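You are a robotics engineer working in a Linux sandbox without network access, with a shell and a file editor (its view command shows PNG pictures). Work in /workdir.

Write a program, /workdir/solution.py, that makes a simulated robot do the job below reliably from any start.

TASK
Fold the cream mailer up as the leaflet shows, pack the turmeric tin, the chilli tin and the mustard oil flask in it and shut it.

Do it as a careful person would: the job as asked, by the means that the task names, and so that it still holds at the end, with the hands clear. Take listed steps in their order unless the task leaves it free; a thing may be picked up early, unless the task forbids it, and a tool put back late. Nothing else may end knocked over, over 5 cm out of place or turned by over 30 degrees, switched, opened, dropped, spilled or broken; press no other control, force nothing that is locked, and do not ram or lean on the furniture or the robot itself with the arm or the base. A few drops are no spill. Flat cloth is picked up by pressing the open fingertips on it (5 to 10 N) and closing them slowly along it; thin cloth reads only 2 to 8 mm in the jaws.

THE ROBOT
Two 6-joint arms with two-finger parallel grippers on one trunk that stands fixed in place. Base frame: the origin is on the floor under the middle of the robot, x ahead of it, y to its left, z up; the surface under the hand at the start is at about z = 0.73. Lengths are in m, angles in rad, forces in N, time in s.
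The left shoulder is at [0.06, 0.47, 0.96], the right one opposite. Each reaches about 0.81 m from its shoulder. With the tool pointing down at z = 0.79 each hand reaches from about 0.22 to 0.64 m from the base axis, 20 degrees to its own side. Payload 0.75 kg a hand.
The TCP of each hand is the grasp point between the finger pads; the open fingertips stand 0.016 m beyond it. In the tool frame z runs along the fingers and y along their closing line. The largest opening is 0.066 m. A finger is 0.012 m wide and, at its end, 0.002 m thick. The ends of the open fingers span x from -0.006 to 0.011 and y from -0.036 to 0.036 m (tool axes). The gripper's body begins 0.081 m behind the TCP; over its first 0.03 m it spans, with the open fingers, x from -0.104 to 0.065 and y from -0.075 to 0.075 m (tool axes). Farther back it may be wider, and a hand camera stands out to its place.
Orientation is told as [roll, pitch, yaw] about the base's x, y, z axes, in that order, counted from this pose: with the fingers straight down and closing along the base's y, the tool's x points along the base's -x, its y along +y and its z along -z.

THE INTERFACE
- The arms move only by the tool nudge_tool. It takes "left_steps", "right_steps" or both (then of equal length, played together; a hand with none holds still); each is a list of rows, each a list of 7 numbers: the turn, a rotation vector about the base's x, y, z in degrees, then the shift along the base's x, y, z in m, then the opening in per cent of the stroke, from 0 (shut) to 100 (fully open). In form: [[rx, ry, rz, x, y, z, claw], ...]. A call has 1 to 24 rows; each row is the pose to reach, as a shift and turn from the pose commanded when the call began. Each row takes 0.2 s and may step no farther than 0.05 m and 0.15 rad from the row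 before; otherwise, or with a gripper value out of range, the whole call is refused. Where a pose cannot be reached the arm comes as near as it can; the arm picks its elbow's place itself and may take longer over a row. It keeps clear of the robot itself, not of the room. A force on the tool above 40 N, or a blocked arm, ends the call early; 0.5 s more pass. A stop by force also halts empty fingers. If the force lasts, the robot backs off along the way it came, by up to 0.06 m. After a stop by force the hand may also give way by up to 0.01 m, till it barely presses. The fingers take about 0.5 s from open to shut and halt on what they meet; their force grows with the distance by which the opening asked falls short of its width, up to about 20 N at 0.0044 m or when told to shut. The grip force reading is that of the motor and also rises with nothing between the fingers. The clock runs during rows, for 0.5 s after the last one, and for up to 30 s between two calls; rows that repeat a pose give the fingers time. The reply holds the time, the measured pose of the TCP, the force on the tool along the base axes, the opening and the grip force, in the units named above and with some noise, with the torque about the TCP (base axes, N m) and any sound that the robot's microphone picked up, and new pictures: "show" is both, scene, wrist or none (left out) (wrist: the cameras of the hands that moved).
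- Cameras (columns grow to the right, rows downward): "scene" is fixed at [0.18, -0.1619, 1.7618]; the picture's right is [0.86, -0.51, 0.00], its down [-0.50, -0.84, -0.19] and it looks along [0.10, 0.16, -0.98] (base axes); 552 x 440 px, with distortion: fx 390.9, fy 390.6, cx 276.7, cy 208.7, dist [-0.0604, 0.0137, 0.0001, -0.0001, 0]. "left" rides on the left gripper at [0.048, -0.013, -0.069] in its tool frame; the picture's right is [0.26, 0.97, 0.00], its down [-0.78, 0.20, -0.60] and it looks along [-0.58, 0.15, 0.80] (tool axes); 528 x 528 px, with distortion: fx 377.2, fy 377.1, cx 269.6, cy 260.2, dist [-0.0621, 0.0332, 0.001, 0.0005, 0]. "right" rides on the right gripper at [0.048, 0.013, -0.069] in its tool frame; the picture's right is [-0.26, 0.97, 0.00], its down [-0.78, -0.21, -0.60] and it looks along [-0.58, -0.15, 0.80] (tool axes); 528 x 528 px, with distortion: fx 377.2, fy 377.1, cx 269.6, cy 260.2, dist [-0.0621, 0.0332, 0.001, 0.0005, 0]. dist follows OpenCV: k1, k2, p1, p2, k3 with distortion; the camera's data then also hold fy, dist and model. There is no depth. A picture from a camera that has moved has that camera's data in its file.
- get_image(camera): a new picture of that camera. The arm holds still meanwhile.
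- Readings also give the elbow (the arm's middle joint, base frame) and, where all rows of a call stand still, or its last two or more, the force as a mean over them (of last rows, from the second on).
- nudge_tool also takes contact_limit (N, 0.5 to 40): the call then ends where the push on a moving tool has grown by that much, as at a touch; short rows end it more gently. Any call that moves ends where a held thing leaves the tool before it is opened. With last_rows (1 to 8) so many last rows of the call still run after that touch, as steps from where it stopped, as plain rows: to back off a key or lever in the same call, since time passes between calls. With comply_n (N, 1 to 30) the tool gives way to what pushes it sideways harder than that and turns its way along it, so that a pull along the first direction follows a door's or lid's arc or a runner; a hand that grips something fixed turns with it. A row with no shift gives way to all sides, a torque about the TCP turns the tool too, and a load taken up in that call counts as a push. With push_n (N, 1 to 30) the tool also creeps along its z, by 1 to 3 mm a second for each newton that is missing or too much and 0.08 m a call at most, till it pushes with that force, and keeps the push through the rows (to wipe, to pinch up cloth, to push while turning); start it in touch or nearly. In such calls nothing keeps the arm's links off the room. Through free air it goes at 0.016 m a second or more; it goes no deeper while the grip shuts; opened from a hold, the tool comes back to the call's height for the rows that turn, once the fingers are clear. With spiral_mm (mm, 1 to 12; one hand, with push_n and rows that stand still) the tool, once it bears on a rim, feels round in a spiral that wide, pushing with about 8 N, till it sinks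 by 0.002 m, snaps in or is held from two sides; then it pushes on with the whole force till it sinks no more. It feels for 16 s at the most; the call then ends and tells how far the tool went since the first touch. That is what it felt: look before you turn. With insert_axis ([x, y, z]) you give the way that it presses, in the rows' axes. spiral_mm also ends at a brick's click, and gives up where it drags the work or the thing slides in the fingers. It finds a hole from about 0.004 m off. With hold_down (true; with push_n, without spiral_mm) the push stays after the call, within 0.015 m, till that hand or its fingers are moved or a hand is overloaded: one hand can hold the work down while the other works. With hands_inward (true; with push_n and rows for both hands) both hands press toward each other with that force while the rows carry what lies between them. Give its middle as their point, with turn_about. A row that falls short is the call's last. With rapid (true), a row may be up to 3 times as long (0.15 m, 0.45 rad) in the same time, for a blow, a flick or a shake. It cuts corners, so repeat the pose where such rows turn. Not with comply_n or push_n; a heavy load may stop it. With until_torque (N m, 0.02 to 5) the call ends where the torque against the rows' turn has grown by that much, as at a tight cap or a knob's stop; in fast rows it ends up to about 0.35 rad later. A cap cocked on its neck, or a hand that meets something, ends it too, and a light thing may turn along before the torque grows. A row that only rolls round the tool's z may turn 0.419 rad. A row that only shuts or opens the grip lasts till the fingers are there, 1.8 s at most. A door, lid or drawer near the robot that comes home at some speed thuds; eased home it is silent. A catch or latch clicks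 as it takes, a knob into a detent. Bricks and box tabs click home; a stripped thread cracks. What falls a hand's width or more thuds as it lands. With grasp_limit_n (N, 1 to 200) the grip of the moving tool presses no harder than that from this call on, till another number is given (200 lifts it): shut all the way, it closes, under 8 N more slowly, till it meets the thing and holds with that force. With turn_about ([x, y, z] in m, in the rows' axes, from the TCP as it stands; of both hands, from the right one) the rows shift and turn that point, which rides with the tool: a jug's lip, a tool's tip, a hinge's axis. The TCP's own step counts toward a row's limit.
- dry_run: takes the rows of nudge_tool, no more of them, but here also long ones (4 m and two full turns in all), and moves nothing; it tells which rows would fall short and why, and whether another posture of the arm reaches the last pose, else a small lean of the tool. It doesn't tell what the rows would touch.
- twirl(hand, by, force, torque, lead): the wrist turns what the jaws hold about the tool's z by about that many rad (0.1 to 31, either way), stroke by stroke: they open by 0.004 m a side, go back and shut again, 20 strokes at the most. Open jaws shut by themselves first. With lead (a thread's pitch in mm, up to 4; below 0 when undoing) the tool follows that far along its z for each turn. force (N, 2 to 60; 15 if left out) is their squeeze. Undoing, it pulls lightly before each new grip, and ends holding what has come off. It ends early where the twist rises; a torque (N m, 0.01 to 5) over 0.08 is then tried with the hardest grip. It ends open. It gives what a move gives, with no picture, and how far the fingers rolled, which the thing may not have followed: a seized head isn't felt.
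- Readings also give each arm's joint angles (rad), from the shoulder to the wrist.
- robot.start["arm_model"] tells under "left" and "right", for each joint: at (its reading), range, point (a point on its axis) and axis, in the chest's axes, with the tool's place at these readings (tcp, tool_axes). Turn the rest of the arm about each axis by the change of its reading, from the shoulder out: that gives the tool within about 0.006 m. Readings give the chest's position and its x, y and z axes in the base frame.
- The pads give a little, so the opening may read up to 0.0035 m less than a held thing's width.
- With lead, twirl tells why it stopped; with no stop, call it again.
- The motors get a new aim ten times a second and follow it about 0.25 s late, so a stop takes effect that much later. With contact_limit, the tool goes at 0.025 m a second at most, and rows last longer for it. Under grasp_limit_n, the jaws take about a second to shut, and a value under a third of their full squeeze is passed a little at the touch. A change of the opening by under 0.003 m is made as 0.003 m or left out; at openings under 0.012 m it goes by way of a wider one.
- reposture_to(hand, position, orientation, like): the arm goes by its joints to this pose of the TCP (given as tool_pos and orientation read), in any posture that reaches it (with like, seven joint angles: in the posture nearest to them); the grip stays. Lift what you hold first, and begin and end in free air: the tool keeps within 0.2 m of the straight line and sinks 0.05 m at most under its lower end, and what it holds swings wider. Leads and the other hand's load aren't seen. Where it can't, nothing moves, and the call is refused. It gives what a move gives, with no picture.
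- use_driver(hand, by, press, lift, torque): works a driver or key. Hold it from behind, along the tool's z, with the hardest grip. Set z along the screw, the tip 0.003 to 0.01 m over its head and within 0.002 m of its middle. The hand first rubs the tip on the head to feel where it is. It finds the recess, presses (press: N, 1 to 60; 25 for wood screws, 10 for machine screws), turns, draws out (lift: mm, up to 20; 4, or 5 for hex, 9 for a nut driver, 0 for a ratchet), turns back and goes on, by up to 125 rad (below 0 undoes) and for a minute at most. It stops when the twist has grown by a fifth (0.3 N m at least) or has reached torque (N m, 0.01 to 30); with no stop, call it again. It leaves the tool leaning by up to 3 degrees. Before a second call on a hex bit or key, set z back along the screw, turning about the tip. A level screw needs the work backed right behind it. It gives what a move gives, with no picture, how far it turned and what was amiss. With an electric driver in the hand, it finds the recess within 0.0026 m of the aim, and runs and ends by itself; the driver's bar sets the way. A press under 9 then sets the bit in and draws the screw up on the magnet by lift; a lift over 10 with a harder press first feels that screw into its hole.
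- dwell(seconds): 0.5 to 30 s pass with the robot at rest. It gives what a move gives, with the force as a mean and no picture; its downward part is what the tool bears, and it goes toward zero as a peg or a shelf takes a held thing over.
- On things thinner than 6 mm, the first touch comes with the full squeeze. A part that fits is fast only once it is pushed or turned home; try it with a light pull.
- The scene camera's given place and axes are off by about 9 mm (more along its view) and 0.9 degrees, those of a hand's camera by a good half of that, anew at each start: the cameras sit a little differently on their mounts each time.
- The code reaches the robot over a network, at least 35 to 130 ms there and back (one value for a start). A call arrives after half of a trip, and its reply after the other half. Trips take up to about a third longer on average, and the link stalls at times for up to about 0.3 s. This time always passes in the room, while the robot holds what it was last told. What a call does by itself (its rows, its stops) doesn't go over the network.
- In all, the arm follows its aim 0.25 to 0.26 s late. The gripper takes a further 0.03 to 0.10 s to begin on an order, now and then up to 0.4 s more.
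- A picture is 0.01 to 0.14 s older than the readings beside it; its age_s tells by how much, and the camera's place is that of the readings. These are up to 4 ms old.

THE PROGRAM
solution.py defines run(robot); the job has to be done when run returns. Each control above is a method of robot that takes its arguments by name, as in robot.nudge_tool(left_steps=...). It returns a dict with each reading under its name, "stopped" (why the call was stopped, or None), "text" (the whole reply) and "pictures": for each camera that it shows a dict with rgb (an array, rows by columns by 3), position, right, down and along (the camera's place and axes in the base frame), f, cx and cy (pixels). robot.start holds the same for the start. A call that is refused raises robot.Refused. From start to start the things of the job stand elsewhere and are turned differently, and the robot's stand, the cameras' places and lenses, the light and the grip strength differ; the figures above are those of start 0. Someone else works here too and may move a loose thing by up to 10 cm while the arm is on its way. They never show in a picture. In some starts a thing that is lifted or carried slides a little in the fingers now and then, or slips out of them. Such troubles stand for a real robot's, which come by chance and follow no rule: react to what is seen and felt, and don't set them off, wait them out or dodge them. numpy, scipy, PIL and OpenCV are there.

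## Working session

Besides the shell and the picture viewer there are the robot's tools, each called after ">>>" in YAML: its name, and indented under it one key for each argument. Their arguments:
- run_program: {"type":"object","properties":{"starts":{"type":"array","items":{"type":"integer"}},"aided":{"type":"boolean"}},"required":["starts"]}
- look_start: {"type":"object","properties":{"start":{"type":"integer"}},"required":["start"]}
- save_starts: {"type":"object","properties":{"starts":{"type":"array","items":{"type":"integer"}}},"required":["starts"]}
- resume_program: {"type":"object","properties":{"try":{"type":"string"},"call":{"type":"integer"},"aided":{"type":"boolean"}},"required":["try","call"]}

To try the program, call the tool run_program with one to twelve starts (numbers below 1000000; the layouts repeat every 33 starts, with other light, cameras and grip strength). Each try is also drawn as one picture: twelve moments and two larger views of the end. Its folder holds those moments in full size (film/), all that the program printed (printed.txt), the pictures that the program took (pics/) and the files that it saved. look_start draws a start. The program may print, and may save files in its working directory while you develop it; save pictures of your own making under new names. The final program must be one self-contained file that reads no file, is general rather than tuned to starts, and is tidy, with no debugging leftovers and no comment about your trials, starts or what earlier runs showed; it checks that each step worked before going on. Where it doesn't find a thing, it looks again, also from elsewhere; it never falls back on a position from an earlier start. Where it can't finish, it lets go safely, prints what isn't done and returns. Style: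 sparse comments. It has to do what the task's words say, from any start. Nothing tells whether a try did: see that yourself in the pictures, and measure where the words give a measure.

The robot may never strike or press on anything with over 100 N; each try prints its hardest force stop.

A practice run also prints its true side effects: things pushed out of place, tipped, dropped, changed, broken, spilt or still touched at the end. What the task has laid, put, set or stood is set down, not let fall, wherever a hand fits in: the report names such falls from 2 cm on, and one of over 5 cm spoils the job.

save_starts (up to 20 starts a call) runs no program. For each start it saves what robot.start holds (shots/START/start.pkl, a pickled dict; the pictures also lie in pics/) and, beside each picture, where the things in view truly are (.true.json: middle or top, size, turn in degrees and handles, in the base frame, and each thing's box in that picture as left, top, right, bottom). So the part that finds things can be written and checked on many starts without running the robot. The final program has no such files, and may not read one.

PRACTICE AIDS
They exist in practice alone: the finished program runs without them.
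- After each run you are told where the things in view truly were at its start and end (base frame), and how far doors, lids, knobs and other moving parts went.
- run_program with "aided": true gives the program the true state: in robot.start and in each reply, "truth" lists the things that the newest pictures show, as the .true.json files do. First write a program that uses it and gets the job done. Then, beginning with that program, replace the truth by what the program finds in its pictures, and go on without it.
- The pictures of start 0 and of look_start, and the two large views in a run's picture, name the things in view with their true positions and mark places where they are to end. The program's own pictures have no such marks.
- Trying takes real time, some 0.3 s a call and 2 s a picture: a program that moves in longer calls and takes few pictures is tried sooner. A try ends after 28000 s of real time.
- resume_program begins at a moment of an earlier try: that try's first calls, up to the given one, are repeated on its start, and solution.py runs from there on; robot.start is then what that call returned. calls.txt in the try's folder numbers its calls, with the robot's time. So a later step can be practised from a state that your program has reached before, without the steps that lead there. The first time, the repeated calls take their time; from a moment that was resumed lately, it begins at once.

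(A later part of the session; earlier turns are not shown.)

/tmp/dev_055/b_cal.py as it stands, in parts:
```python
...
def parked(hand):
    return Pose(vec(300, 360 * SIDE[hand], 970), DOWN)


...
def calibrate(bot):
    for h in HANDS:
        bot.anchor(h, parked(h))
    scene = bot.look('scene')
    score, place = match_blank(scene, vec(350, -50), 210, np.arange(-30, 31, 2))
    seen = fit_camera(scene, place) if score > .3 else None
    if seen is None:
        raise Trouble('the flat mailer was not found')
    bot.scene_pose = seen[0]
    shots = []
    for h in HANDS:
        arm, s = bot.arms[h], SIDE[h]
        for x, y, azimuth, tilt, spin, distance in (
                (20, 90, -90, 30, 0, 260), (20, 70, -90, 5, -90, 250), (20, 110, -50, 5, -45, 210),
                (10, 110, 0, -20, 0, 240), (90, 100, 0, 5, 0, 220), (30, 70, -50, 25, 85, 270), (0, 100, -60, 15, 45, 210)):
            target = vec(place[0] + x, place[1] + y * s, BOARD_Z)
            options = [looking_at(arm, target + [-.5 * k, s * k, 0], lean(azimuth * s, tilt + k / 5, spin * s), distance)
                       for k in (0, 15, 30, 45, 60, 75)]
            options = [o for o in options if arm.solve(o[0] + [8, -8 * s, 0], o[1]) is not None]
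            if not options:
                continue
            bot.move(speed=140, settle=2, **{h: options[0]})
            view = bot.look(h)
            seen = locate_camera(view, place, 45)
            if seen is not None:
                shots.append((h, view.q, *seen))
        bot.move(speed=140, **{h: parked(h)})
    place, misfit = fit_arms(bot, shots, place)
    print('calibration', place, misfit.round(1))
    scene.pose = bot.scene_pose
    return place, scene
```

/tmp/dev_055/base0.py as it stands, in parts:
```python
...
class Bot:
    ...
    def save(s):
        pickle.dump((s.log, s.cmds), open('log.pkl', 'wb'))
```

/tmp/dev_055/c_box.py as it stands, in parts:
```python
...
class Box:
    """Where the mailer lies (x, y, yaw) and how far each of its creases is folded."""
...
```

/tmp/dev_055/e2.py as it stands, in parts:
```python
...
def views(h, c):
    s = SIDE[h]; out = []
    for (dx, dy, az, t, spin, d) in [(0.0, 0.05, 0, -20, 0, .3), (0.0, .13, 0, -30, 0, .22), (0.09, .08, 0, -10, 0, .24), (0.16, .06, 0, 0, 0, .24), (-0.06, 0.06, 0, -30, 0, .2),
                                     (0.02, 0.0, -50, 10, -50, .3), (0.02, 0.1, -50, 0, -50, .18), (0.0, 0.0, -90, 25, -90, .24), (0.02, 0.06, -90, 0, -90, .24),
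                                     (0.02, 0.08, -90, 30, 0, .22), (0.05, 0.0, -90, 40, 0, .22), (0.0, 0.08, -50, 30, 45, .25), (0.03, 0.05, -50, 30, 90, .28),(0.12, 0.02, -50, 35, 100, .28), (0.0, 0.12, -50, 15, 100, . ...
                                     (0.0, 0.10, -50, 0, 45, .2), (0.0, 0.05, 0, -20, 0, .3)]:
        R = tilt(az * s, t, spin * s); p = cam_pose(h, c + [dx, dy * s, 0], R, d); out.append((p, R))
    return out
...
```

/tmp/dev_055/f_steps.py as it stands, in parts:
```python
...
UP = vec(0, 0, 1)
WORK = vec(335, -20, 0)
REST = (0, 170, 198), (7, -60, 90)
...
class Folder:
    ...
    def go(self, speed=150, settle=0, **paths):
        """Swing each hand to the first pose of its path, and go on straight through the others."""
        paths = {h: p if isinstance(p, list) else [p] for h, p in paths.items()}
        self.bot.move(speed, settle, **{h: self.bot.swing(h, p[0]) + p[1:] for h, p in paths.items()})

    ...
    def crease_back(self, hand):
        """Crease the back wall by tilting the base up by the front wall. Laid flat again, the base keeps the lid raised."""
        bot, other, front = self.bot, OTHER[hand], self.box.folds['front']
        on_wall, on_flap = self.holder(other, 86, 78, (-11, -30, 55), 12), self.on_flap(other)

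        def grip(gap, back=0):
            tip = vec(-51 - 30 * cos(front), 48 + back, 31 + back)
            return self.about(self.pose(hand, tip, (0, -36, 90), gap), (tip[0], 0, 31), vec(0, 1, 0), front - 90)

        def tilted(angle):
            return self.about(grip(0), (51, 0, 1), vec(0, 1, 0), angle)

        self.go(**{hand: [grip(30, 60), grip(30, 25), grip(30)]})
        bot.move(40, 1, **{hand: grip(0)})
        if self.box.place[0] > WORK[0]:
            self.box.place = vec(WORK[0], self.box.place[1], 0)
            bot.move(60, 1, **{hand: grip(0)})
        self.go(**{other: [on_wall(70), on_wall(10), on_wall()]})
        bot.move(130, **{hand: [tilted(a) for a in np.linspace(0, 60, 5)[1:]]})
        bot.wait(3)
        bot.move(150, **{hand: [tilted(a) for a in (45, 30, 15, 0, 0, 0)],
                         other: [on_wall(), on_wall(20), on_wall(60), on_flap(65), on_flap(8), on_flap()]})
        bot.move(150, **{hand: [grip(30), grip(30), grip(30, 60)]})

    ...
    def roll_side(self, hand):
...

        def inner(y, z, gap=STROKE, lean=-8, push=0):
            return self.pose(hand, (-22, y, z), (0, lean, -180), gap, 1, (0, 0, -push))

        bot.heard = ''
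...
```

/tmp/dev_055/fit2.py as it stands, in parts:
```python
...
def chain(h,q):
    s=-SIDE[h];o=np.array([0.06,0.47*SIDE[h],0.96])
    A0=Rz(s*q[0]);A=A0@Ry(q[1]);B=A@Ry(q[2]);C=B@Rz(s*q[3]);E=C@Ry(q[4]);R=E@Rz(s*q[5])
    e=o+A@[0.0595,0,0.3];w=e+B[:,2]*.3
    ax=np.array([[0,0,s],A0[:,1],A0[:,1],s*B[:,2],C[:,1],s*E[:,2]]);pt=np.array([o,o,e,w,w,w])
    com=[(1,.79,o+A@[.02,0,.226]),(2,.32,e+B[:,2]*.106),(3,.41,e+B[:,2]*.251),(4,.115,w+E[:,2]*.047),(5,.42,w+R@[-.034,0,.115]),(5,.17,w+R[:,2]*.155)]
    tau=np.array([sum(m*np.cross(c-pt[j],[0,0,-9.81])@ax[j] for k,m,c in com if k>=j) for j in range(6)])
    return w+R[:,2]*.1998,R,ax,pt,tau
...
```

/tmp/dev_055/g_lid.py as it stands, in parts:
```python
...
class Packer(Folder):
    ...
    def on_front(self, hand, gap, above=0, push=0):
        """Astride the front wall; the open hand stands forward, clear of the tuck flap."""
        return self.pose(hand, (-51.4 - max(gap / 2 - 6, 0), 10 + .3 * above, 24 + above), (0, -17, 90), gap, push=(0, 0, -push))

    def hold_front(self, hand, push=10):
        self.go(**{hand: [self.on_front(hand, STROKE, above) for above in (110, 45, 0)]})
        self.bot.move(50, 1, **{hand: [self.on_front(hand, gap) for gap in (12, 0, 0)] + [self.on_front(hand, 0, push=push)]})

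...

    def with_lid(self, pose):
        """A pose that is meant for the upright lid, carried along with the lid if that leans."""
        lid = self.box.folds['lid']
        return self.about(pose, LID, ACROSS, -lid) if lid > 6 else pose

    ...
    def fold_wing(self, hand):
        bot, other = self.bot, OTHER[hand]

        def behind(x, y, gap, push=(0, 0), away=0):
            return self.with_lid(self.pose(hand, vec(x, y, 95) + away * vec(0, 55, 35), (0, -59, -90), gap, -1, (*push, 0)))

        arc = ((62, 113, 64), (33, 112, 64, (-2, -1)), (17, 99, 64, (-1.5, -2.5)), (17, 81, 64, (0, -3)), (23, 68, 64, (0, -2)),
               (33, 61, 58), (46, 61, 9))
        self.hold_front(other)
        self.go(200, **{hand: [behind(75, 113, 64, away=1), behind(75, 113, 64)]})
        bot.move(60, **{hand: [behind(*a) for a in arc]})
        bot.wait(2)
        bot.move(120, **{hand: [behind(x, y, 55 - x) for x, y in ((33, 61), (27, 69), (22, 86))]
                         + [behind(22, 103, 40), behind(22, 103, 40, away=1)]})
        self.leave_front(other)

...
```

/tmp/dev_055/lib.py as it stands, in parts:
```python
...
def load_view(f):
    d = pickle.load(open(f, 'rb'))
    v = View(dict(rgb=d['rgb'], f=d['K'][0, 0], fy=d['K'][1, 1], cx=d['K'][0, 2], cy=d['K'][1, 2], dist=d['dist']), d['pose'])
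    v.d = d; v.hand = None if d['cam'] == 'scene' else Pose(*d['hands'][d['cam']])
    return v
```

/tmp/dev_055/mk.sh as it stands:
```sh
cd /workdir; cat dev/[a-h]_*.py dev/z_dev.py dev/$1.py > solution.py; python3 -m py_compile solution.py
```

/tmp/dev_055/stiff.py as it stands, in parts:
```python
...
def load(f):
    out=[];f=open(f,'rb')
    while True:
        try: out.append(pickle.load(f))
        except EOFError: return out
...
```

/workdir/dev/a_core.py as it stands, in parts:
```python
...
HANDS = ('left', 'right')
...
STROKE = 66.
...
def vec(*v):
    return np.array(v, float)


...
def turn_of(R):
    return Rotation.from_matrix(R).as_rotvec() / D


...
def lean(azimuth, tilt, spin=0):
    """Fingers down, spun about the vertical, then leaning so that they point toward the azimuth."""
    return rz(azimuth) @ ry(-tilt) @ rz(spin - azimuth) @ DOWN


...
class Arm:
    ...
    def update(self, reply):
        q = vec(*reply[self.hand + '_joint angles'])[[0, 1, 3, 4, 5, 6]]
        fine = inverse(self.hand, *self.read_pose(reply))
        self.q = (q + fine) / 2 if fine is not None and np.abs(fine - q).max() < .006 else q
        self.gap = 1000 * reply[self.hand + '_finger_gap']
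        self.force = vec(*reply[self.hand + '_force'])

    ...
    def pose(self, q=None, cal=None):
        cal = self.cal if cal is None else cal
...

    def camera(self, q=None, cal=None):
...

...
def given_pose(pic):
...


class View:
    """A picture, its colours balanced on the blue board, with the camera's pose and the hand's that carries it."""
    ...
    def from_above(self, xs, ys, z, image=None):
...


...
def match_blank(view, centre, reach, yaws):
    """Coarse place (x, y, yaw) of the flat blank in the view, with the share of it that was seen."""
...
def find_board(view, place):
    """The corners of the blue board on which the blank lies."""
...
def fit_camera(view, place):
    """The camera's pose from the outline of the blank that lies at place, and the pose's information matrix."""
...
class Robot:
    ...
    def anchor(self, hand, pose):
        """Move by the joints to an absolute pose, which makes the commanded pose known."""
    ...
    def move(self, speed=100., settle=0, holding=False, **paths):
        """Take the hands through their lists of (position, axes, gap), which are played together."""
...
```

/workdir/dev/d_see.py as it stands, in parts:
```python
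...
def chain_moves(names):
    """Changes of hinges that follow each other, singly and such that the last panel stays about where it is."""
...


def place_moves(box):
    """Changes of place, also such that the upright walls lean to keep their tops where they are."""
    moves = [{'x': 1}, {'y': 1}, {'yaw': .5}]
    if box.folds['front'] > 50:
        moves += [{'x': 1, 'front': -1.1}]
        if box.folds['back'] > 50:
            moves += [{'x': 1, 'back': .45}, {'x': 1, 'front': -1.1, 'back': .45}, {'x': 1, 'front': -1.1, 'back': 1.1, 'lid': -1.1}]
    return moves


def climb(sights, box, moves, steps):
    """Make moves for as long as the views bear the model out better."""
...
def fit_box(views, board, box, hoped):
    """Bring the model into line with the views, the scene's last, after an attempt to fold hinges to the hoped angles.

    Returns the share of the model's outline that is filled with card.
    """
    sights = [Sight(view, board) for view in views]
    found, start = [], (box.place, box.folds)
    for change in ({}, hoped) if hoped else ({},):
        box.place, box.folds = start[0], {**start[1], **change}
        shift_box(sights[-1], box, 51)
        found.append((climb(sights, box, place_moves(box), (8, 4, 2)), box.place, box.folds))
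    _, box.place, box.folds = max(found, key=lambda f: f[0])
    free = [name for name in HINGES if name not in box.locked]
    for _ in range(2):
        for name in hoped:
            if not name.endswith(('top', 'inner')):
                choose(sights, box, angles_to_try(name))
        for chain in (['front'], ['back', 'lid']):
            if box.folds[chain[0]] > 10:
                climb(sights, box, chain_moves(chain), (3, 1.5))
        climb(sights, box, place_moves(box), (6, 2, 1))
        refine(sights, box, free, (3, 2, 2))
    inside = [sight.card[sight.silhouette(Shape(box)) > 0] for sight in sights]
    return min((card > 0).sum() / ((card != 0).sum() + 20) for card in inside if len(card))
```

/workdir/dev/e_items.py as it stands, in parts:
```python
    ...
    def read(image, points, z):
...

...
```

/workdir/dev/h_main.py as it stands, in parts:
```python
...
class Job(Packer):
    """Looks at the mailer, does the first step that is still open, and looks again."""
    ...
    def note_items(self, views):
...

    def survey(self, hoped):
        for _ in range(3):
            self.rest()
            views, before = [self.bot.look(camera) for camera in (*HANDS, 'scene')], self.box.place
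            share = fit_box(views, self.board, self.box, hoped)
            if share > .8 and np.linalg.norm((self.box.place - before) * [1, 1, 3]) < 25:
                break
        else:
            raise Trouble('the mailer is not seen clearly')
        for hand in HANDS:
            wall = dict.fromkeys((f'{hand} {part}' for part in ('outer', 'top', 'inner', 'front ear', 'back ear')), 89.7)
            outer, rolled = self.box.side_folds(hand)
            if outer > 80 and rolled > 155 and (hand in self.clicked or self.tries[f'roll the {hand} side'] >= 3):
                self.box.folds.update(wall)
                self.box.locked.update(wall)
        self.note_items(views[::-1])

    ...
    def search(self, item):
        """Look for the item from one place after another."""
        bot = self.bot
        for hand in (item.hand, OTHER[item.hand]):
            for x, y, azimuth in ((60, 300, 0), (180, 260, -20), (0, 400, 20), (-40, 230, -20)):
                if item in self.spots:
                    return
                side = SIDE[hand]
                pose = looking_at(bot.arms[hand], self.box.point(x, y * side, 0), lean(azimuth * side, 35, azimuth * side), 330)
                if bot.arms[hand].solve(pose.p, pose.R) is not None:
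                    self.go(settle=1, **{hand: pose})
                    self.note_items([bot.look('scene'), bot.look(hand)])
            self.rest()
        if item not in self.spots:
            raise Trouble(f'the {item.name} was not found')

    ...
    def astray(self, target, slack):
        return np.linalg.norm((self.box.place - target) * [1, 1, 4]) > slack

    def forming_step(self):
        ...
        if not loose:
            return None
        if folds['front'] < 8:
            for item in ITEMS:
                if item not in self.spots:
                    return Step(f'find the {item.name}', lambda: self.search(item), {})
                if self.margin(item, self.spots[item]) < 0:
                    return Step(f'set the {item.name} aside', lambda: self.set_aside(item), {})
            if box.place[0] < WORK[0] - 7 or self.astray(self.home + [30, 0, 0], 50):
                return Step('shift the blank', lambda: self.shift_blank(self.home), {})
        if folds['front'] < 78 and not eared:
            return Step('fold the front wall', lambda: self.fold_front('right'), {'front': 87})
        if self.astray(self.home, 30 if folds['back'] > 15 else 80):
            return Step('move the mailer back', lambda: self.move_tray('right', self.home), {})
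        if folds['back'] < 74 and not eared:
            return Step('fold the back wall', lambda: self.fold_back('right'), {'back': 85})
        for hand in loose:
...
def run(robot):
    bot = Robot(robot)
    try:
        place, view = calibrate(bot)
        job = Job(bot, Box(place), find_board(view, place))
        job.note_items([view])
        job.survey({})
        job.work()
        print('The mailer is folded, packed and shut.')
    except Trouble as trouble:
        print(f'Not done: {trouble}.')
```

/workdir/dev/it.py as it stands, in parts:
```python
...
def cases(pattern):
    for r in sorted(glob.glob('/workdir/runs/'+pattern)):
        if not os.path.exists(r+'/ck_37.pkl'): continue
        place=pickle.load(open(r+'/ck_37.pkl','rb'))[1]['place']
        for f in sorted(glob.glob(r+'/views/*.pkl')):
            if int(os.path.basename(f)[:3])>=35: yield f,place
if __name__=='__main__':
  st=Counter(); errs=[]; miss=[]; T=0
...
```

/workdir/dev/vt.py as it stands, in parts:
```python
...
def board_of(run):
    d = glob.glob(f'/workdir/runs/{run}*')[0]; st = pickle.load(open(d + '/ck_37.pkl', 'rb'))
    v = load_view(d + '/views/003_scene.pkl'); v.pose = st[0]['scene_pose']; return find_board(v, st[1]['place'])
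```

```bash
cd /workdir; python3 - <<'E'
s=open('dev/b_cal.py').read()
s=s.replace("    shots = []\n","    shots, views = [], []\n")
s=s.replace("                shots.append((h, view.q, *seen))\n","                shots.append((h, view.q, *seen))\n                views.append(view)\n")
s=s.replace("""    scene.pose = bot.scene_pose
    return place, scene
""","""    for view, (h, q, _, _) in zip(views, shots):
        view.pose = bot.arms[h].camera(q)
    scene.pose = bot.scene_pose
    return place, [View(bot.robot.start['pictures']['scene'], scene.pose), *views, scene]
""")
open('dev/b_cal.py','w').write(s)
s=open('dev/h_main.py').read()
s=s.replace("""        place, view = calibrate(bot)
        job = Job(bot, Box(place), find_board(view, place))
        job.note_items([view])
""","""        place, views = calibrate(bot)
        job = Job(bot, Box(place), find_board(views[-1], place))
        job.note_items(views)
""")
s=s.replace("""            wall = dict.fromkeys((f'{hand} {part}' for part in ('outer', 'top', 'inner', 'front ear', 'back ear')), 89.7)
""","""            wall = dict.fromkeys((f'{hand} {part}' for part in ('outer', 'top', 'inner', 'front ear', 'back ear')), 89.7)
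            wall.update(front=88.5, back=89)
""")
s=s.replace("""            for x, y, azimuth in ((60, 300, 0), (180, 260, -20), (0, 400, 20), (-40, 230, -20)):""","""            for x, y, tilt in ((110, 280, 25), (0, 340, 15), (200, 180, 40), (60, 420, 25), (-30, 180, 10)):""")
s=s.replace("lean(azimuth * side, 35, azimuth * side), 330)","lean(0, tilt, 180), 320)")
open('dev/h_main.py','w').write(s)
s=open('dev/d_see.py').read()
s=s.replace("    return moves\n","    return [move for move in moves if box.locked.isdisjoint(move)]\n")
s=s.replace("""        for chain in (['front'], ['back', 'lid']):
            if box.folds[chain[0]] > 10:
                climb(sights, box, chain_moves(chain), (3, 1.5))
""","""        for chain in (['front'], ['back', 'lid']):
            if box.folds[chain[0]] > 10:
                climb(sights, box, chain_moves([name for name in chain if name in free]), (3, 1.5))
""")
open('dev/d_see.py','w').write(s)
E
cat > dev/e11.py <<'E'
def run(robot):
    bot = Robot(robot)
    for h in HANDS: bot.anchor(h, parked(h))
    box = Box((0, 0, 0))
    def probe(hand, y, z, slant, gap, finger):
        arm = bot.arms[hand]; rows = []
        for x, zz in ((340, 150), (340, z), (120, z)):
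            o = box.pose(hand, (x, y, zz), slant, gap, finger)
            rows.append([*turn_of(o.R @ arm.command.R.T).tolist(), *((o.p - arm.command.p) / 1000).tolist(), 100 * gap / 66])
        t = robot.dry_run(**{hand + '_steps': rows})['text']
        m = re.search(r'row 3[^\n]*?short by ([\d.]+)', t)
        return round(120 + 1000 * float(m[1])) if m else t[:150]
    for name, hand, slant, gap, finger, zs in (
            ('FW bite', 'right', (2, 0, 90), 66, 1, (0, 20, 40, 85)), ('FW bite -10', 'right', (-10, 0, 90), 66, 1, (0, 20, 40, 85)),
            ('FW bite -20', 'right', (-20, 0, 90), 66, 1, (0, 20, 40, 85)), ('FW bite -30', 'right', (-30, 0, 90), 66, 1, (0, 20, 40, 85)),
            ('FW bite other finger', 'right', (2, 0, 90), 66, -1, (0, 40)), ('shut 90', 'right', (0, 0, 90), 0, 0, (0, 30, 60, 100, 150)),
            ('holder', 'left', (0, -30, 90), 0, 0, (0, 60)), ('grip', 'right', (0, -36, 90), 30, 0, (30, 90)), ('grip-15', 'right', (-15, -36, 90), 30, 0, (30, 90)),
            ('front', 'right', (0, -17, 90), 30, 0, (24, 70, 134)), ('side', 'left', (0, -4, -180), 30, 0, (7, 50, 110))):
        for y in (20, 112, 200):
            print(name, 'y', y, {z: probe(hand, y, z, slant, gap, finger) for z in zs})
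E
sh dev/mk.sh e11
```

```text
(no output)
```

>>> run_program:
  starts: [22]
  aided: true

```text
start 22: the program ran to its end; ended at 16 s after 107 calls; force stops 0; side effects: none; picture: runs/056_start22/film.png
truly, at the start (base frame, m): cream mailer middle [0.248, -0.02, 0.743], turned -90.0 degrees; turmeric tin middle [0.279, 0.313, 0.755], turned -20.0 degrees; cream mailer inside top [0.252, -0.02, 0.744], turned -90.0 degrees; chilli tin middle [0.448, 0.179, 0.755], turned 90.0 degrees; mustard oil flask middle [0.357, -0.21, 0.752], turned -162.0 degrees; cream mailer right back ear middle [0.323, -0.13, 0.743], turned to 0.0 degrees (shut 90.0, open 0.0); cream mailer right lid wing middle [0.402, -0.122, 0.743], turned to 0.0 degrees (shut 90.0, open 0.0); cream mailer right outer wall middle [0.248, -0.137, 0.743], turned to 0.0 degrees (shut 90.0, open 0.0); cream mailer right wall top middle [0.248, -0.165, 0.743], turned to -0.0 degrees (shut 90.0, open 0.0); cream mailer back wall middle [0.325, -0.02, 0.743], turned to -0.0 degrees (shut 90.0, open 0.0); cream mailer right inner wall middle [0.248, -0.193, 0.743], turned to -0.0 degrees (shut 90.0, open 0.0); blue styling board middle [0.313, -0.02, 0.736], turned -90.0 degrees; cream mailer lid middle [0.401, -0.02, 0.743], turned to -0.0 degrees (shut 90.0, open 0.0); cream mailer left lid wing middle [0.402, 0.082, 0.743], turned to 0.0 degrees (shut 90.0, open 0.0); cream mailer right front ear middle [0.173, -0.13, 0.743], turned to -0.0 degrees (shut 90.0, open 0.0); cream mailer tuck flap middle [0.474, -0.02, 0.743], turned to -0.0 degrees (shut 90.0, open 0.0)
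truly, at the end (base frame, m): cream mailer middle [0.248, -0.02, 0.743], turned -90.0 degrees; turmeric tin middle [0.279, 0.313, 0.755], turned -20.0 degrees; cream mailer inside top [0.252, -0.02, 0.744], turned -90.0 degrees; chilli tin middle [0.448, 0.179, 0.755], turned 90.0 degrees; mustard oil flask middle [0.357, -0.21, 0.752], turned -162.0 degrees; cream mailer right inner wall middle [0.248, -0.193, 0.743], turned to -0.0 degrees (shut 90.0, open 0.0); red towel middle [0.471, 0.478, 0.755], its own corners [[0.564, 0.406, 0.731], [0.457, 0.498, 0.731], [0.421, 0.412, 0.731], [0.552, 0.522, 0.731]], 21% lying open; cream mailer right wall top middle [0.248, -0.165, 0.743], turned to -0.0 degrees (shut 90.0, open 0.0); cream mailer left inner wall middle [0.248, 0.153, 0.743], turned to -0.0 degrees (shut 90.0, open 0.0); cream mailer right outer wall middle [0.248, -0.137, 0.743], turned to 0.0 degrees (shut 90.0, open 0.0); cream mailer right back ear middle [0.323, -0.13, 0.743], turned to 0.0 degrees (shut 90.0, open 0.0); cream mailer left wall top middle [0.248, 0.125, 0.743], turned to -0.0 degrees (shut 90.0, open 0.0); cream mailer right lid wing middle [0.402, -0.122, 0.743], turned to 0.0 degrees (shut 90.0, open 0.0); cream mailer right front ear middle [0.173, -0.13, 0.743], turned to -0.0 degrees (shut 90.0, open 0.0); cream mailer left outer wall middle [0.248, 0.097, 0.743], turned to 0.0 degrees (shut 90.0, open 0.0); cream mailer left back ear middle [0.323, 0.09, 0.743], turned to 0.0 degrees (shut 90.0, open 0.0)
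truly, parts that move: cream mailer right back ear turns from 90 (shut) to 0 (open) degrees: 0 at the start, 0 to 0 on the way, 0 at the end; cream mailer right lid wing turns from 90 (shut) to 0 (open) degrees: 0 at the start, 0 to 0 on the way, 0 at the end; cream mailer right outer wall turns from 90 (shut) to 0 (open) degrees: 0 at the start, 0 to 0 on the way, 0 at the end; cream mailer right wall top turns from 90 (shut) to 0 (open) degrees: -0 at the start, -0 to -0 on the way, -0 at the end; cream mailer back wall turns from 90 (shut) to 0 (open) degrees: -0 at the start, -0 to -0 on the way, -0 at the end; cream mailer right inner wall turns from 90 (shut) to 0 (open) degrees: -0 at the start, -0 to -0 on the way, -0 at the end; cream mailer lid turns from 90 (shut) to 0 (open) degrees: -0 at the start, -0 to -0 on the way, -0 at the end; cream mailer left lid wing turns from 90 (shut) to 0 (open) degrees: 0 at the start, 0 to 0 on the way, 0 at the end
FW bite y 20 {0: 226, 20: 210, 40: 206, 85: 185}
FW bite y 112 {0: 226, 20: 210, 40: 206, 85: 185}
FW bite y 200 {0: 226, 20: 210, 40: 206, 85: 185}
FW bite -10 y 20 {0: 196, 20: 196, 40: 195, 85: 184}
FW bite -10 y 112 {0: 196, 20: 196, 40: 195, 85: 184}
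FW bite -10 y 200 {0: 196, 20: 196, 40: 195, 85: 184}
FW bite -20 y 20 {0: 186, 20: 186, 40: 186, 85: 184}
FW bite -20 y 112 {0: 186, 20: 186, 40: 186, 85: 184}
FW bite -20 y 200 {0: 186, 20: 186, 40: 186, 85: 184}
FW bite -30 y 20 {0: 'right hand would fall short: row 1, 2, 3 (row 1: joint 2 at its end (1 is at the shoulder); short by 0.016 m and 0.07 rad; no clear posture reaches th', 20: 'right hand would fall short: row 1, 2, 3 (row 1: joint 2 at its end (1 is at the shoulder); short by 0.016 m and 0.07 rad; no clear posture reaches th', 40: 'right hand would fall short: row 1, 2, 3 (row 1: joint 2 at its end (1 is at the shoulder); short by 0.016 m and 0.07 rad; no clear posture reaches th', 85: 'right hand would fall short: row 1, 2, 3 (row 1: joint 2 at its end (1 is at the shoulder); short by 0.016 m and 0.07 rad; no clear posture reaches th'}
FW bite -30 y 112 {0: 179, 20: 182, 40: 183, 85: 184}
FW bite -30 y 200 {0: 179, 20: 182, 40: 183, 85: 184}
FW bite other finger y 20 {0: 291, 40: 272}
FW bite other finger y 112 {0: 292, 40: 272}
FW bite other finger y 200 {0: 292, 40: 272}
shut 90 y 20 {0: 256, 30: 239, 60: 228, 100: 'every row is in reach', 150: 'every row is in reach'}
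shut 90 y 112 {0: 256, 30: 239, 60: 228, 100: 'every row is in reach', 150: 'every row is in reach'}
shut 90 y 200 {0: 256, 30: 239, 60: 228, 100: 'every row is in reach', 150: 'every row is in reach'}
holder y 20 {0: 256, 60: 235}
holder y 112 {0: 256, 60: 235}
holder y 200 {0: 256, 60: 235}
grip y 20 {30: 254, 90: 218}
grip y 112 {30: 254, 90: 218}
grip y 200 {30: 254, 90: 218}
grip-15 y 20 {30: 226, 90: 149}
grip-15 y 112 {30: 226, 90: 149}
grip-15 y 200 {30: 226, 90: 149}
front y 20 {24: 242, 70: 225, 134: 'every row is in reach'}
front y 112 {24: 242, 70: 225, 134: 'every row is in reach'}
front y 200 {24: 242, 70: 225, 134: 'every row is in reach'}
side y 20 {7: 210, 50: 202, 110: 'every row is in reach'}
side y 112 {7: 210, 50: 202, 110: 'every row is in reach'}
side y 200 {7: 210, 50: 202, 110: 'every row is in reach'}
```

```bash
cd /workdir; grep -n -B7 -A6 "roll the left side: a move" runs/055_start14/printed.txt | cut -c1-220; ls runs/056_start22 runs/056_start22/film; ls shots | head -40 | tr '\n' ' '; ls shots/22 shots/22/pics
```

```text
139-roll_side t416 L [-22,91,80] g66 F[-3,6,0] R [-31,43,3] g0 F[-3,-6,24] [181]
140-roll_side t418 L [-21,48,42] g48 F[-2,6,2] R [-31,43,3] g0 F[-2,-4,24] [182]
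141-roll_side t419 L [-21,62,14] g32 F[-2,6,2] R [-31,43,3] g0 F[-2,-4,25] [183]
142-roll_side t420 L [-21,68,10] g25 F[-2,6,2] R [-32,43,3] g0 F[-2,-4,22] [184]
143-roll_side t422 L [-21,85,10] g6 F[3,-7,-1] R [-32,43,3] g0 F[-2,-4,22] [185]
144-  NOTE 186 nudge_tool ["left hand out of reach, approached as far as the arm can: row 4 (row 4: the arm would meet the robot's body; short by 0.01 m and 0.017 rad)"]
145-roll_side t423 L [-22,85,10] g6 F[0,-1,18] R [-31,43,3] g0 F[-2,-4,20] [186]
146:roll the left side: a move ended early: left hand out of reach, approached as far as the arm can: row 4 (row 4: the arm would meet the robot's body; short by 0.01 m and 0.017 rad)
147-withdraw t424 L [-23,92,2] g18 F[1,-2,13] R [-30,42,3] g10 F[0,0,17] [187]
148-withdraw t427 L [-29,104,87] g28 F[0,0,-2] R [-39,52,97] g22 F[0,0,-2] [188]
149-rest t436 L [0,186,162] g64 F[3,-3,-2] R [-7,178,181] g64 F[3,1,-2] [190]
150-SEEN[195] t438 301,-106,-4.7 (317,-104,-5,tilt0) FW99 BW80 L6 LFE91/89 LBE88/89 LOW85/90 LWT100/74 LIW75/103 RWT90/86 t:87,304 c:253,167 m:148,-268
151-STEP move the mailer back
152-  NOTE 196 nudge_tool ["right hand out of reach, approached as far as the arm can: row 14 (row 14: the arm would meet the robot's body; short by 0.016 m and 0.0 rad)"]
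runs/056_start22:
calls.txt
film
film.png
joints.pkl
pics
printed.txt
solution.py

runs/056_start22/film:
00_0s.png
01_0s.png
02_5s.png
03_5s.png
04_5s.png
05_10s.png
06_10s.png
07_15s.png
08_15s.png
09_15s.png
10_16s.png
11_16s.png
0 1 10 11 12 13 14 15 16 17 18 19 2 20 21 22 23 24 25 26 27 28 29 3 30 31 32 4 5 6 7 8 9 shots/22:
pics
start.pkl

shots/22/pics:
000_left.json
000_left.png
000_left.true.json
000_right.json
000_right.png
000_right.true.json
000_scene.json
000_scene.png
000_scene.true.json
```

View /workdir/runs/056_start22/film.png

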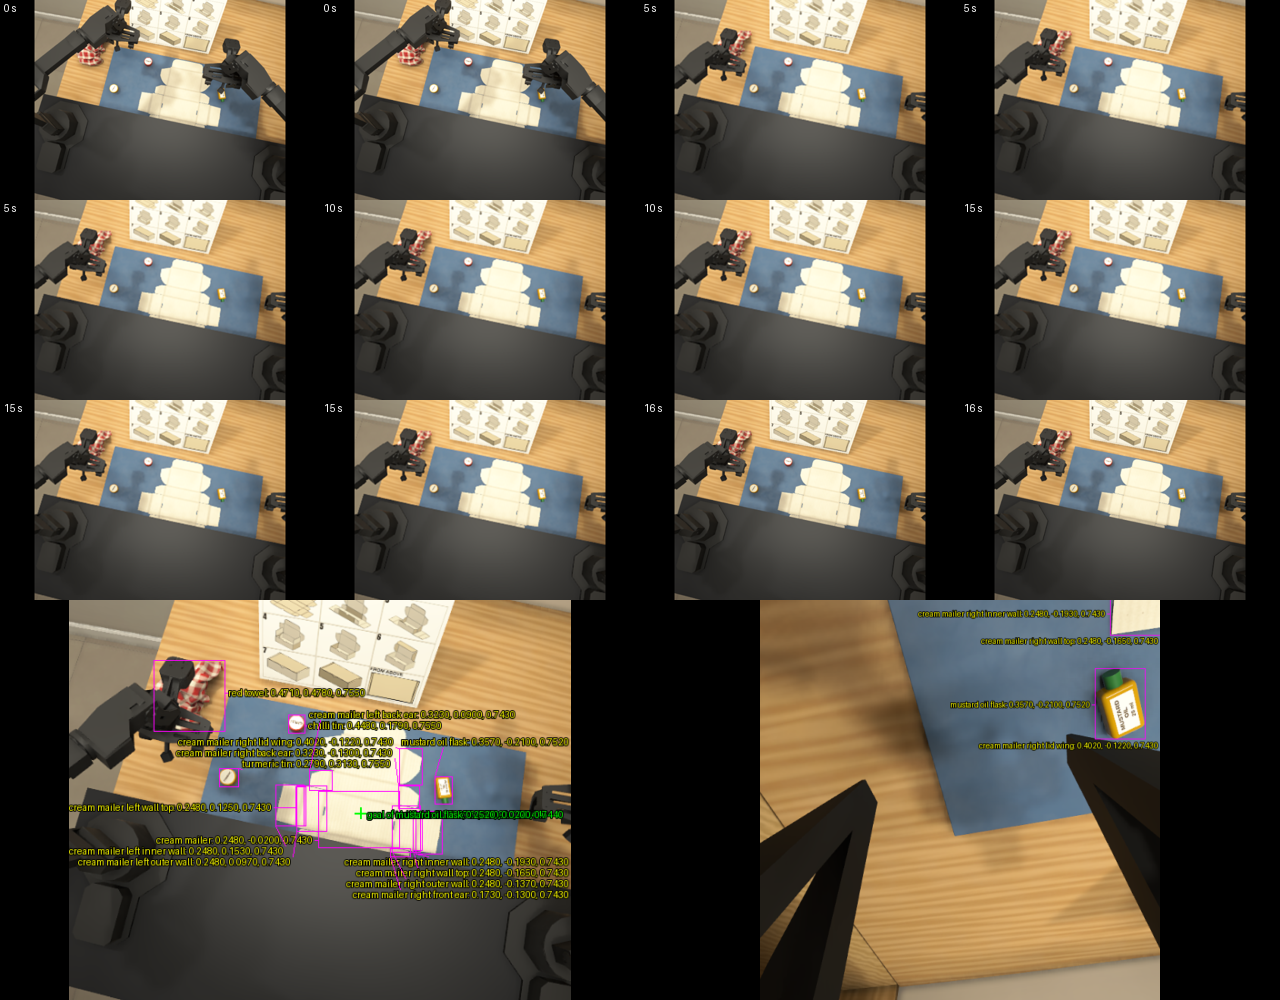

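```bash
cd /workdir; ls runs/056_start22/pics; cat > /tmp/i7.py <<'E'
exec(open('/workdir/dev/it.py').read().split("if __name__")[0])
ims=[]
for run in ('055_start28','055_start5'):
    d='/workdir/runs/'+run; st=pickle.load(open(d+'/ck_37.pkl','rb')); v=load_view(d+'/views/003_scene.pkl'); v.pose=st[0]['scene_pose']; p=st[1]['place']
    xs=p[0]+np.arange(450,-150,-1.); ys=p[1]+np.arange(400,-400,-1.)
    im=np.clip(v.from_above(xs,ys,731),0,255).astype(np.uint8)
    for k in range(0,800,100): cv2.line(im,(k,0),(k,599),(255,0,255),1); cv2.putText(im,str(400-k),(k+2,590),0,.4,(255,255,0))
    for k in range(50,600,100): cv2.line(im,(0,k),(799,k),(255,0,255),1); cv2.putText(im,str(450-k),(2,k-2),0,.4,(255,255,0))
    ims.append(im)
v=load_view('/workdir/runs/055_start10/views/109_left.pkl'); w=load_view('/workdir/runs/055_start5/views/040_left.pkl')
save(np.hstack(ims),np.hstack([cv2.resize(x.rgb,(800,800)) for x in (v,w)]))
E
python3 /tmp/i7.py
```

```text
000_left.json
000_left.png
000_right.json
000_right.png
000_scene.json
000_scene.png
```

View /tmp/a.png

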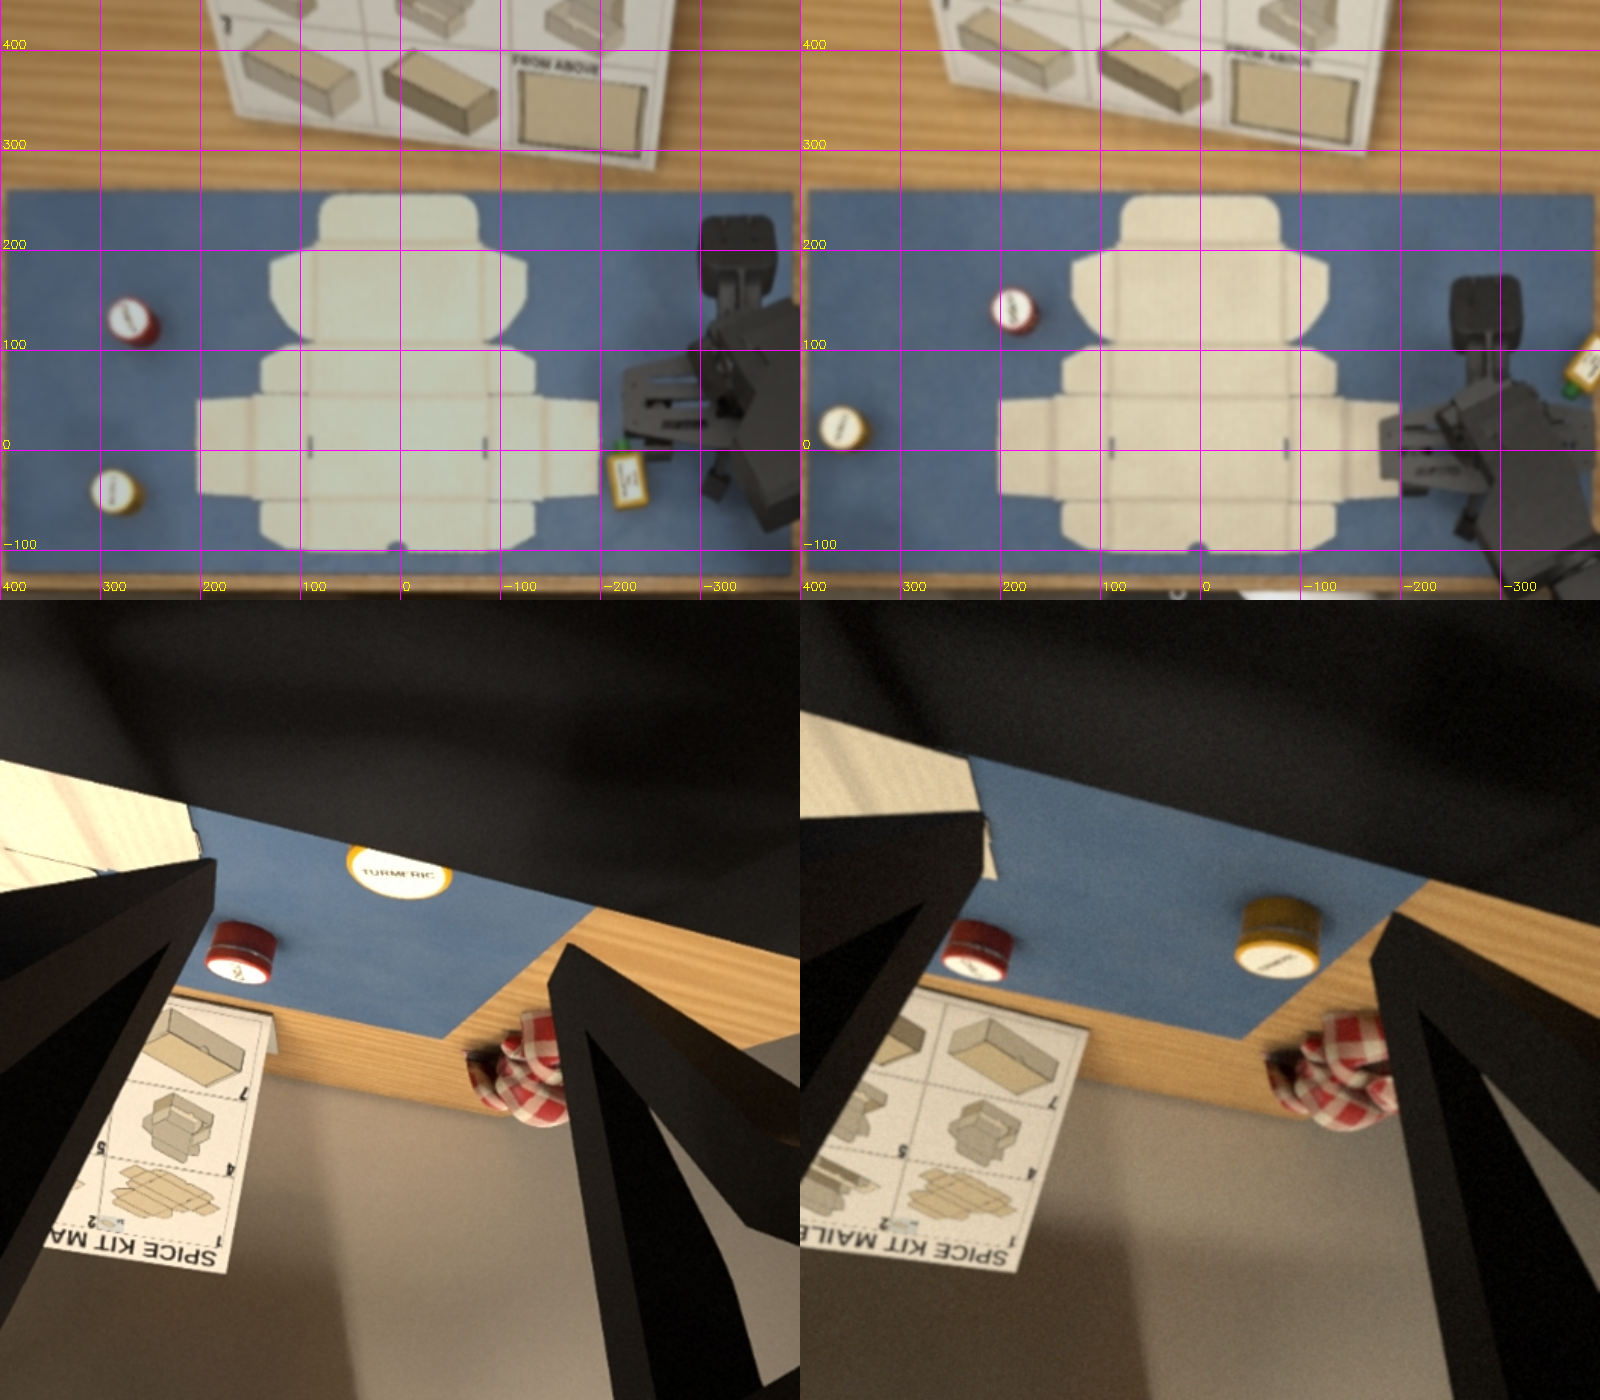

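```bash
cd /workdir; cat > /tmp/i8.py <<'E'
exec(open('/workdir/dev/it.py').read().split("if __name__")[0])
import json
ims=[]
for n in (22,3,4,11,29,0):
    st=pickle.load(open(f'/workdir/shots/{n}/start.pkl','rb')); pic=st['pictures']['scene']; v=View(pic,given_pose(pic))
    sc,p=match_blank(v,vec(350,-50),210,np.arange(-6,7,2)); r=fit_camera(v,p)
    if r: v.pose=r[0]
    print(n,sc,p,r is not None)
    xs=p[0]+np.arange(420,-130,-1.5); ys=p[1]+np.arange(390,-390,-1.5)
    im=np.clip(v.from_above(xs,ys,731),0,255).astype(np.uint8)
    for y in range(-300,301,100): k=int((390-y)/1.5); cv2.line(im,(k,0),(k,599),(255,0,255),1); cv2.putText(im,str(y),(k+2,360),0,.4,(255,255,0))
    for x in (250,300,350): k=int((420-x)/1.5); cv2.line(im,(0,k),(799,k),(255,0,255),1); cv2.putText(im,str(x),(2,k-2),0,.4,(0,0,0))
    cv2.putText(im,str(n),(480,20),0,.7,(0,0,0),2); ims.append(im)
save(np.hstack(ims[:3]),np.hstack(ims[3:]))
E
python3 /tmp/i8.py
```

```text
22 0.5683731436729431 [242. -17.   0.] True
3 0.8395904302597046 [290. -71.   0.] True
4 0.725824773311615 [320. -62.   0.] True
11 0.6241183280944824 [311.  -2.   0.] True
29 0.6748577952384949 [317. -59.   0.] True
0 0.6172924041748047 [359.  -8.   0.] True
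```

View /tmp/a.png

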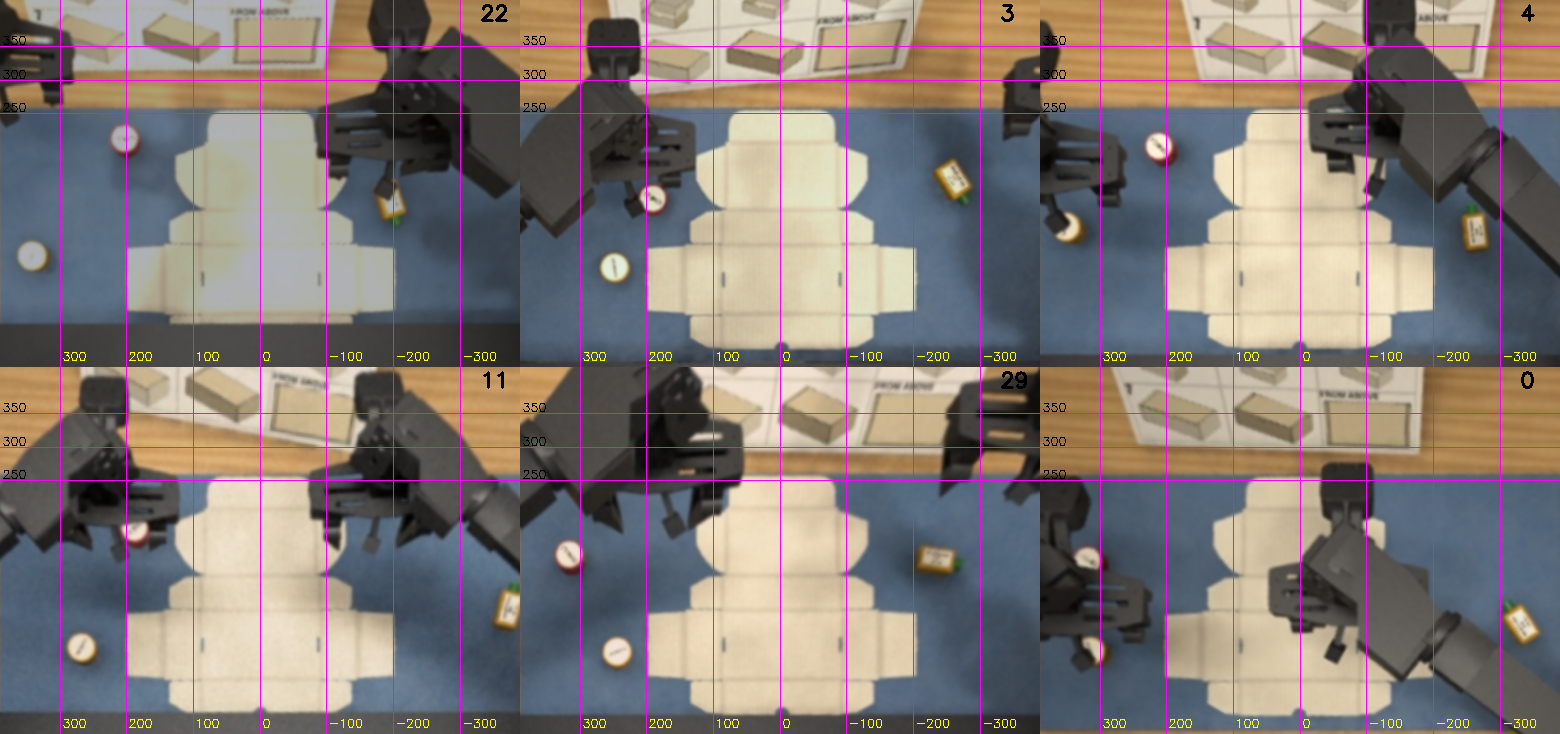

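```bash
cd /workdir; python3 - <<'E'
s=open('dev/f_steps.py').read()
s=s.replace("WORK = vec(335, -20, 0)","WORK = vec(340, -20, 0)")
s=s.replace("""        if self.box.place[0] > WORK[0]:
            self.box.place = vec(WORK[0], self.box.place[1], 0)
            bot.move(60, 1, **{hand: grip(0)})
""","""        if self.box.place[0] > WORK[0] + 4:
            self.box.place = vec(WORK[0] + 4, self.box.place[1], 0)
            bot.move(60, 1, **{hand: grip(0)})
""")
s=s.replace("""        def inner(y, z, gap=STROKE, lean=-8, push=0):
            return self.pose(hand, (-22, y, z), (0, lean, -180), gap, 1, (0, 0, -push))
""","""        def inner(y, z, gap=STROKE, lean=-8, push=0):
            return self.pose(hand, (-22, y, z), (-2, lean, -180), gap, 1, (0, 0, -push))
""")
open('dev/f_steps.py','w').write(s)
s=open('dev/g_lid.py').read()
a=s.index('    def hold_front('); b=s.index('    def with_lid(')
s=s[:a]+'''    def hold_front(self, hand, wide, push):
        self.go(**{hand: [self.on_front(hand, wide, above) for above in (110, 45, 0)]})
        self.bot.move(50, 1, **{hand: [self.on_front(hand, gap) for gap in (12, 0, 0)] + [self.on_front(hand, 0, push=push)]})

    def leave_front(self, hand, wide):
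        self.bot.move(60, **{hand: [self.on_front(hand, gap) for gap in (0, 14, 14, wide)]})
        self.bot.move(150, **{hand: self.on_front(hand, wide, 110)})

    def move_tray(self, hand, target):
        """Slide the mailer by its front wall."""
        self.hold_front(hand, 24, 0)
        self.box.place = target.copy()
        self.bot.move(50, 2, **{hand: self.on_front(hand, 0)})
        self.leave_front(hand, 24)

'''+s[b:]
s=s.replace("self.hold_front(other)","self.hold_front(other, STROKE, 10)").replace("self.leave_front(other)","self.leave_front(other, STROKE)")
open('dev/g_lid.py','w').write(s)
s=open('dev/h_main.py').read()
s=s.replace("""        return np.linalg.norm((self.box.place - target) * [1, 1, 4]) > slack
""","""        off = self.box.place - target
        return np.linalg.norm(off * [1, 1, 4]) > slack or off[0] < -11
""")
s=s.replace("if box.place[0] < WORK[0] - 7 or self.astray(self.home + [30, 0, 0], 50):","if box.place[0] < WORK[0] - 7 or self.astray(self.home, 80):")
open('dev/h_main.py','w').write(s)
E
grep -n "astray" dev/h_main.py; cat /tmp/m1.py | head -30; sh dev/mk.sh full; python3 /tmp/m1.py "(340,-120,0)" | tail -22
```

```text
90:    def astray(self, target, slack):
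106:            if box.place[0] < WORK[0] - 7 or self.astray(self.home, 80):
110:        if self.astray(self.home, 30 if folds['back'] > 15 else 80):
129:        if self.astray(WORK, 24) and folds['lid'] < 30:
for f in ('lib','geo','mock'): exec(open(f'/workdir/dev/{f}.py').read())
TRAY=dict(FW=89,BW=89,LFE=90,RFE=90,LBE=90,RBE=90,LOW=90,LWT=90,LIW=90,ROW=90,RWT=90,RIW=90)
pl=eval(sys.argv[1])
box=mk(pl); F=Job(Mock(box),box,None); B=F.bot
def do(name,f,skip=(),**after):
    try: f()
    except Trouble as t: print('TROUBLE',t)
    for k,v in after.items(): box.folds[SHORT[k]]=v
    F.rest(); print('==',name); B.report(6,2,skip)
do('rest',lambda:0)
if pl[0]<328: do('shift',lambda:F.shift_blank(F.home))
do('front',lambda:F.fold_front('right'),('front',),FW=87)
do('back',lambda:F.fold_back('right'),('front','lid','back'),BW=85)
for h in ('right','left'): H=h[0].upper(); do('ears',lambda:F.fold_ears(h,('front','back')),(h+' front ear',h+' back ear'),**{H+'FE':90,H+'BE':92})
for h in HANDS: H=h[0].upper(); do('raise',lambda:F.raise_side(h),(),**{H+'OW':27,H+'WT':38})
for h in ('right','left'): H=h[0].upper(); do('roll',lambda:F.roll_side(h),(h+' outer',h+' inner',h+' top',h+' front ear'),**{H+'OW':90,H+'WT':90,H+'IW':90})
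do('tray',lambda:F.move_tray('right',WORK),('front',))
do('tuck',lambda:F.fold_tuck('right'),('tuck','left top','left outer','left inner'),TF=76)
for h in ('right','left'): H=h[0].upper(); do('wing',lambda:F.fold_wing(h),(h+' wing','front','lid'),**{H+'LW':93})
do('shut',lambda:F.shut('left'),('lid','tuck','right top','right outer','right inner'),L=90)
110 fold_tuck (10) q5 0.55 q6 1.14 0 L:f+1/left front ear@0
time 345.5 calls 111
== wing
time 373.8 calls 119
== wing
121 hold_front (7) q5 0.56 q6 2.41 3 R:rail/right wing@2
122 fold_wing (23) q5 0.59 q6 2.38 3 R:rail/right wing@0
123 fold_wing (14) q5 0.59 q6 2.38 3 R:rail/right wing@0
124 fold_wing (7) q5 0.59 q6 2.38 3 R:rail/right wing@0
125 leave_front (6) q5 0.55 q6 2.43 3 R:rail/right wing@0
time 402.1 calls 127
== shut
128 shut (30) q5 0.60 q6 1.06 0 R:f-1/right front ear@20
129 shut (9) q5 0.60 q6 0.75 0 R:f-1/right front ear@0
130 shut (6) q5 0.60 q6 1.06 0 R:f-1/right front ear@0
131 shut (1) q5 0.66 q6 1.06 4 L:rail/tuck@0
132 shut (12) q5 0.66 q6 1.06 4 L:rail/tuck@0
134 shut (10) q5 0.66 q6 1.06 -6 L:rail/tuck@9
135 shut (4) q5 0.66 q6 1.06 -5 L:rail/tuck@0
136 shut (2) q5 0.66 q6 1.06 -3 L:rail/tuck@0
137 shut (7) q5 0.66 q6 1.06 -3 L:rail/tuck@0
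time 433.5 calls 138
```

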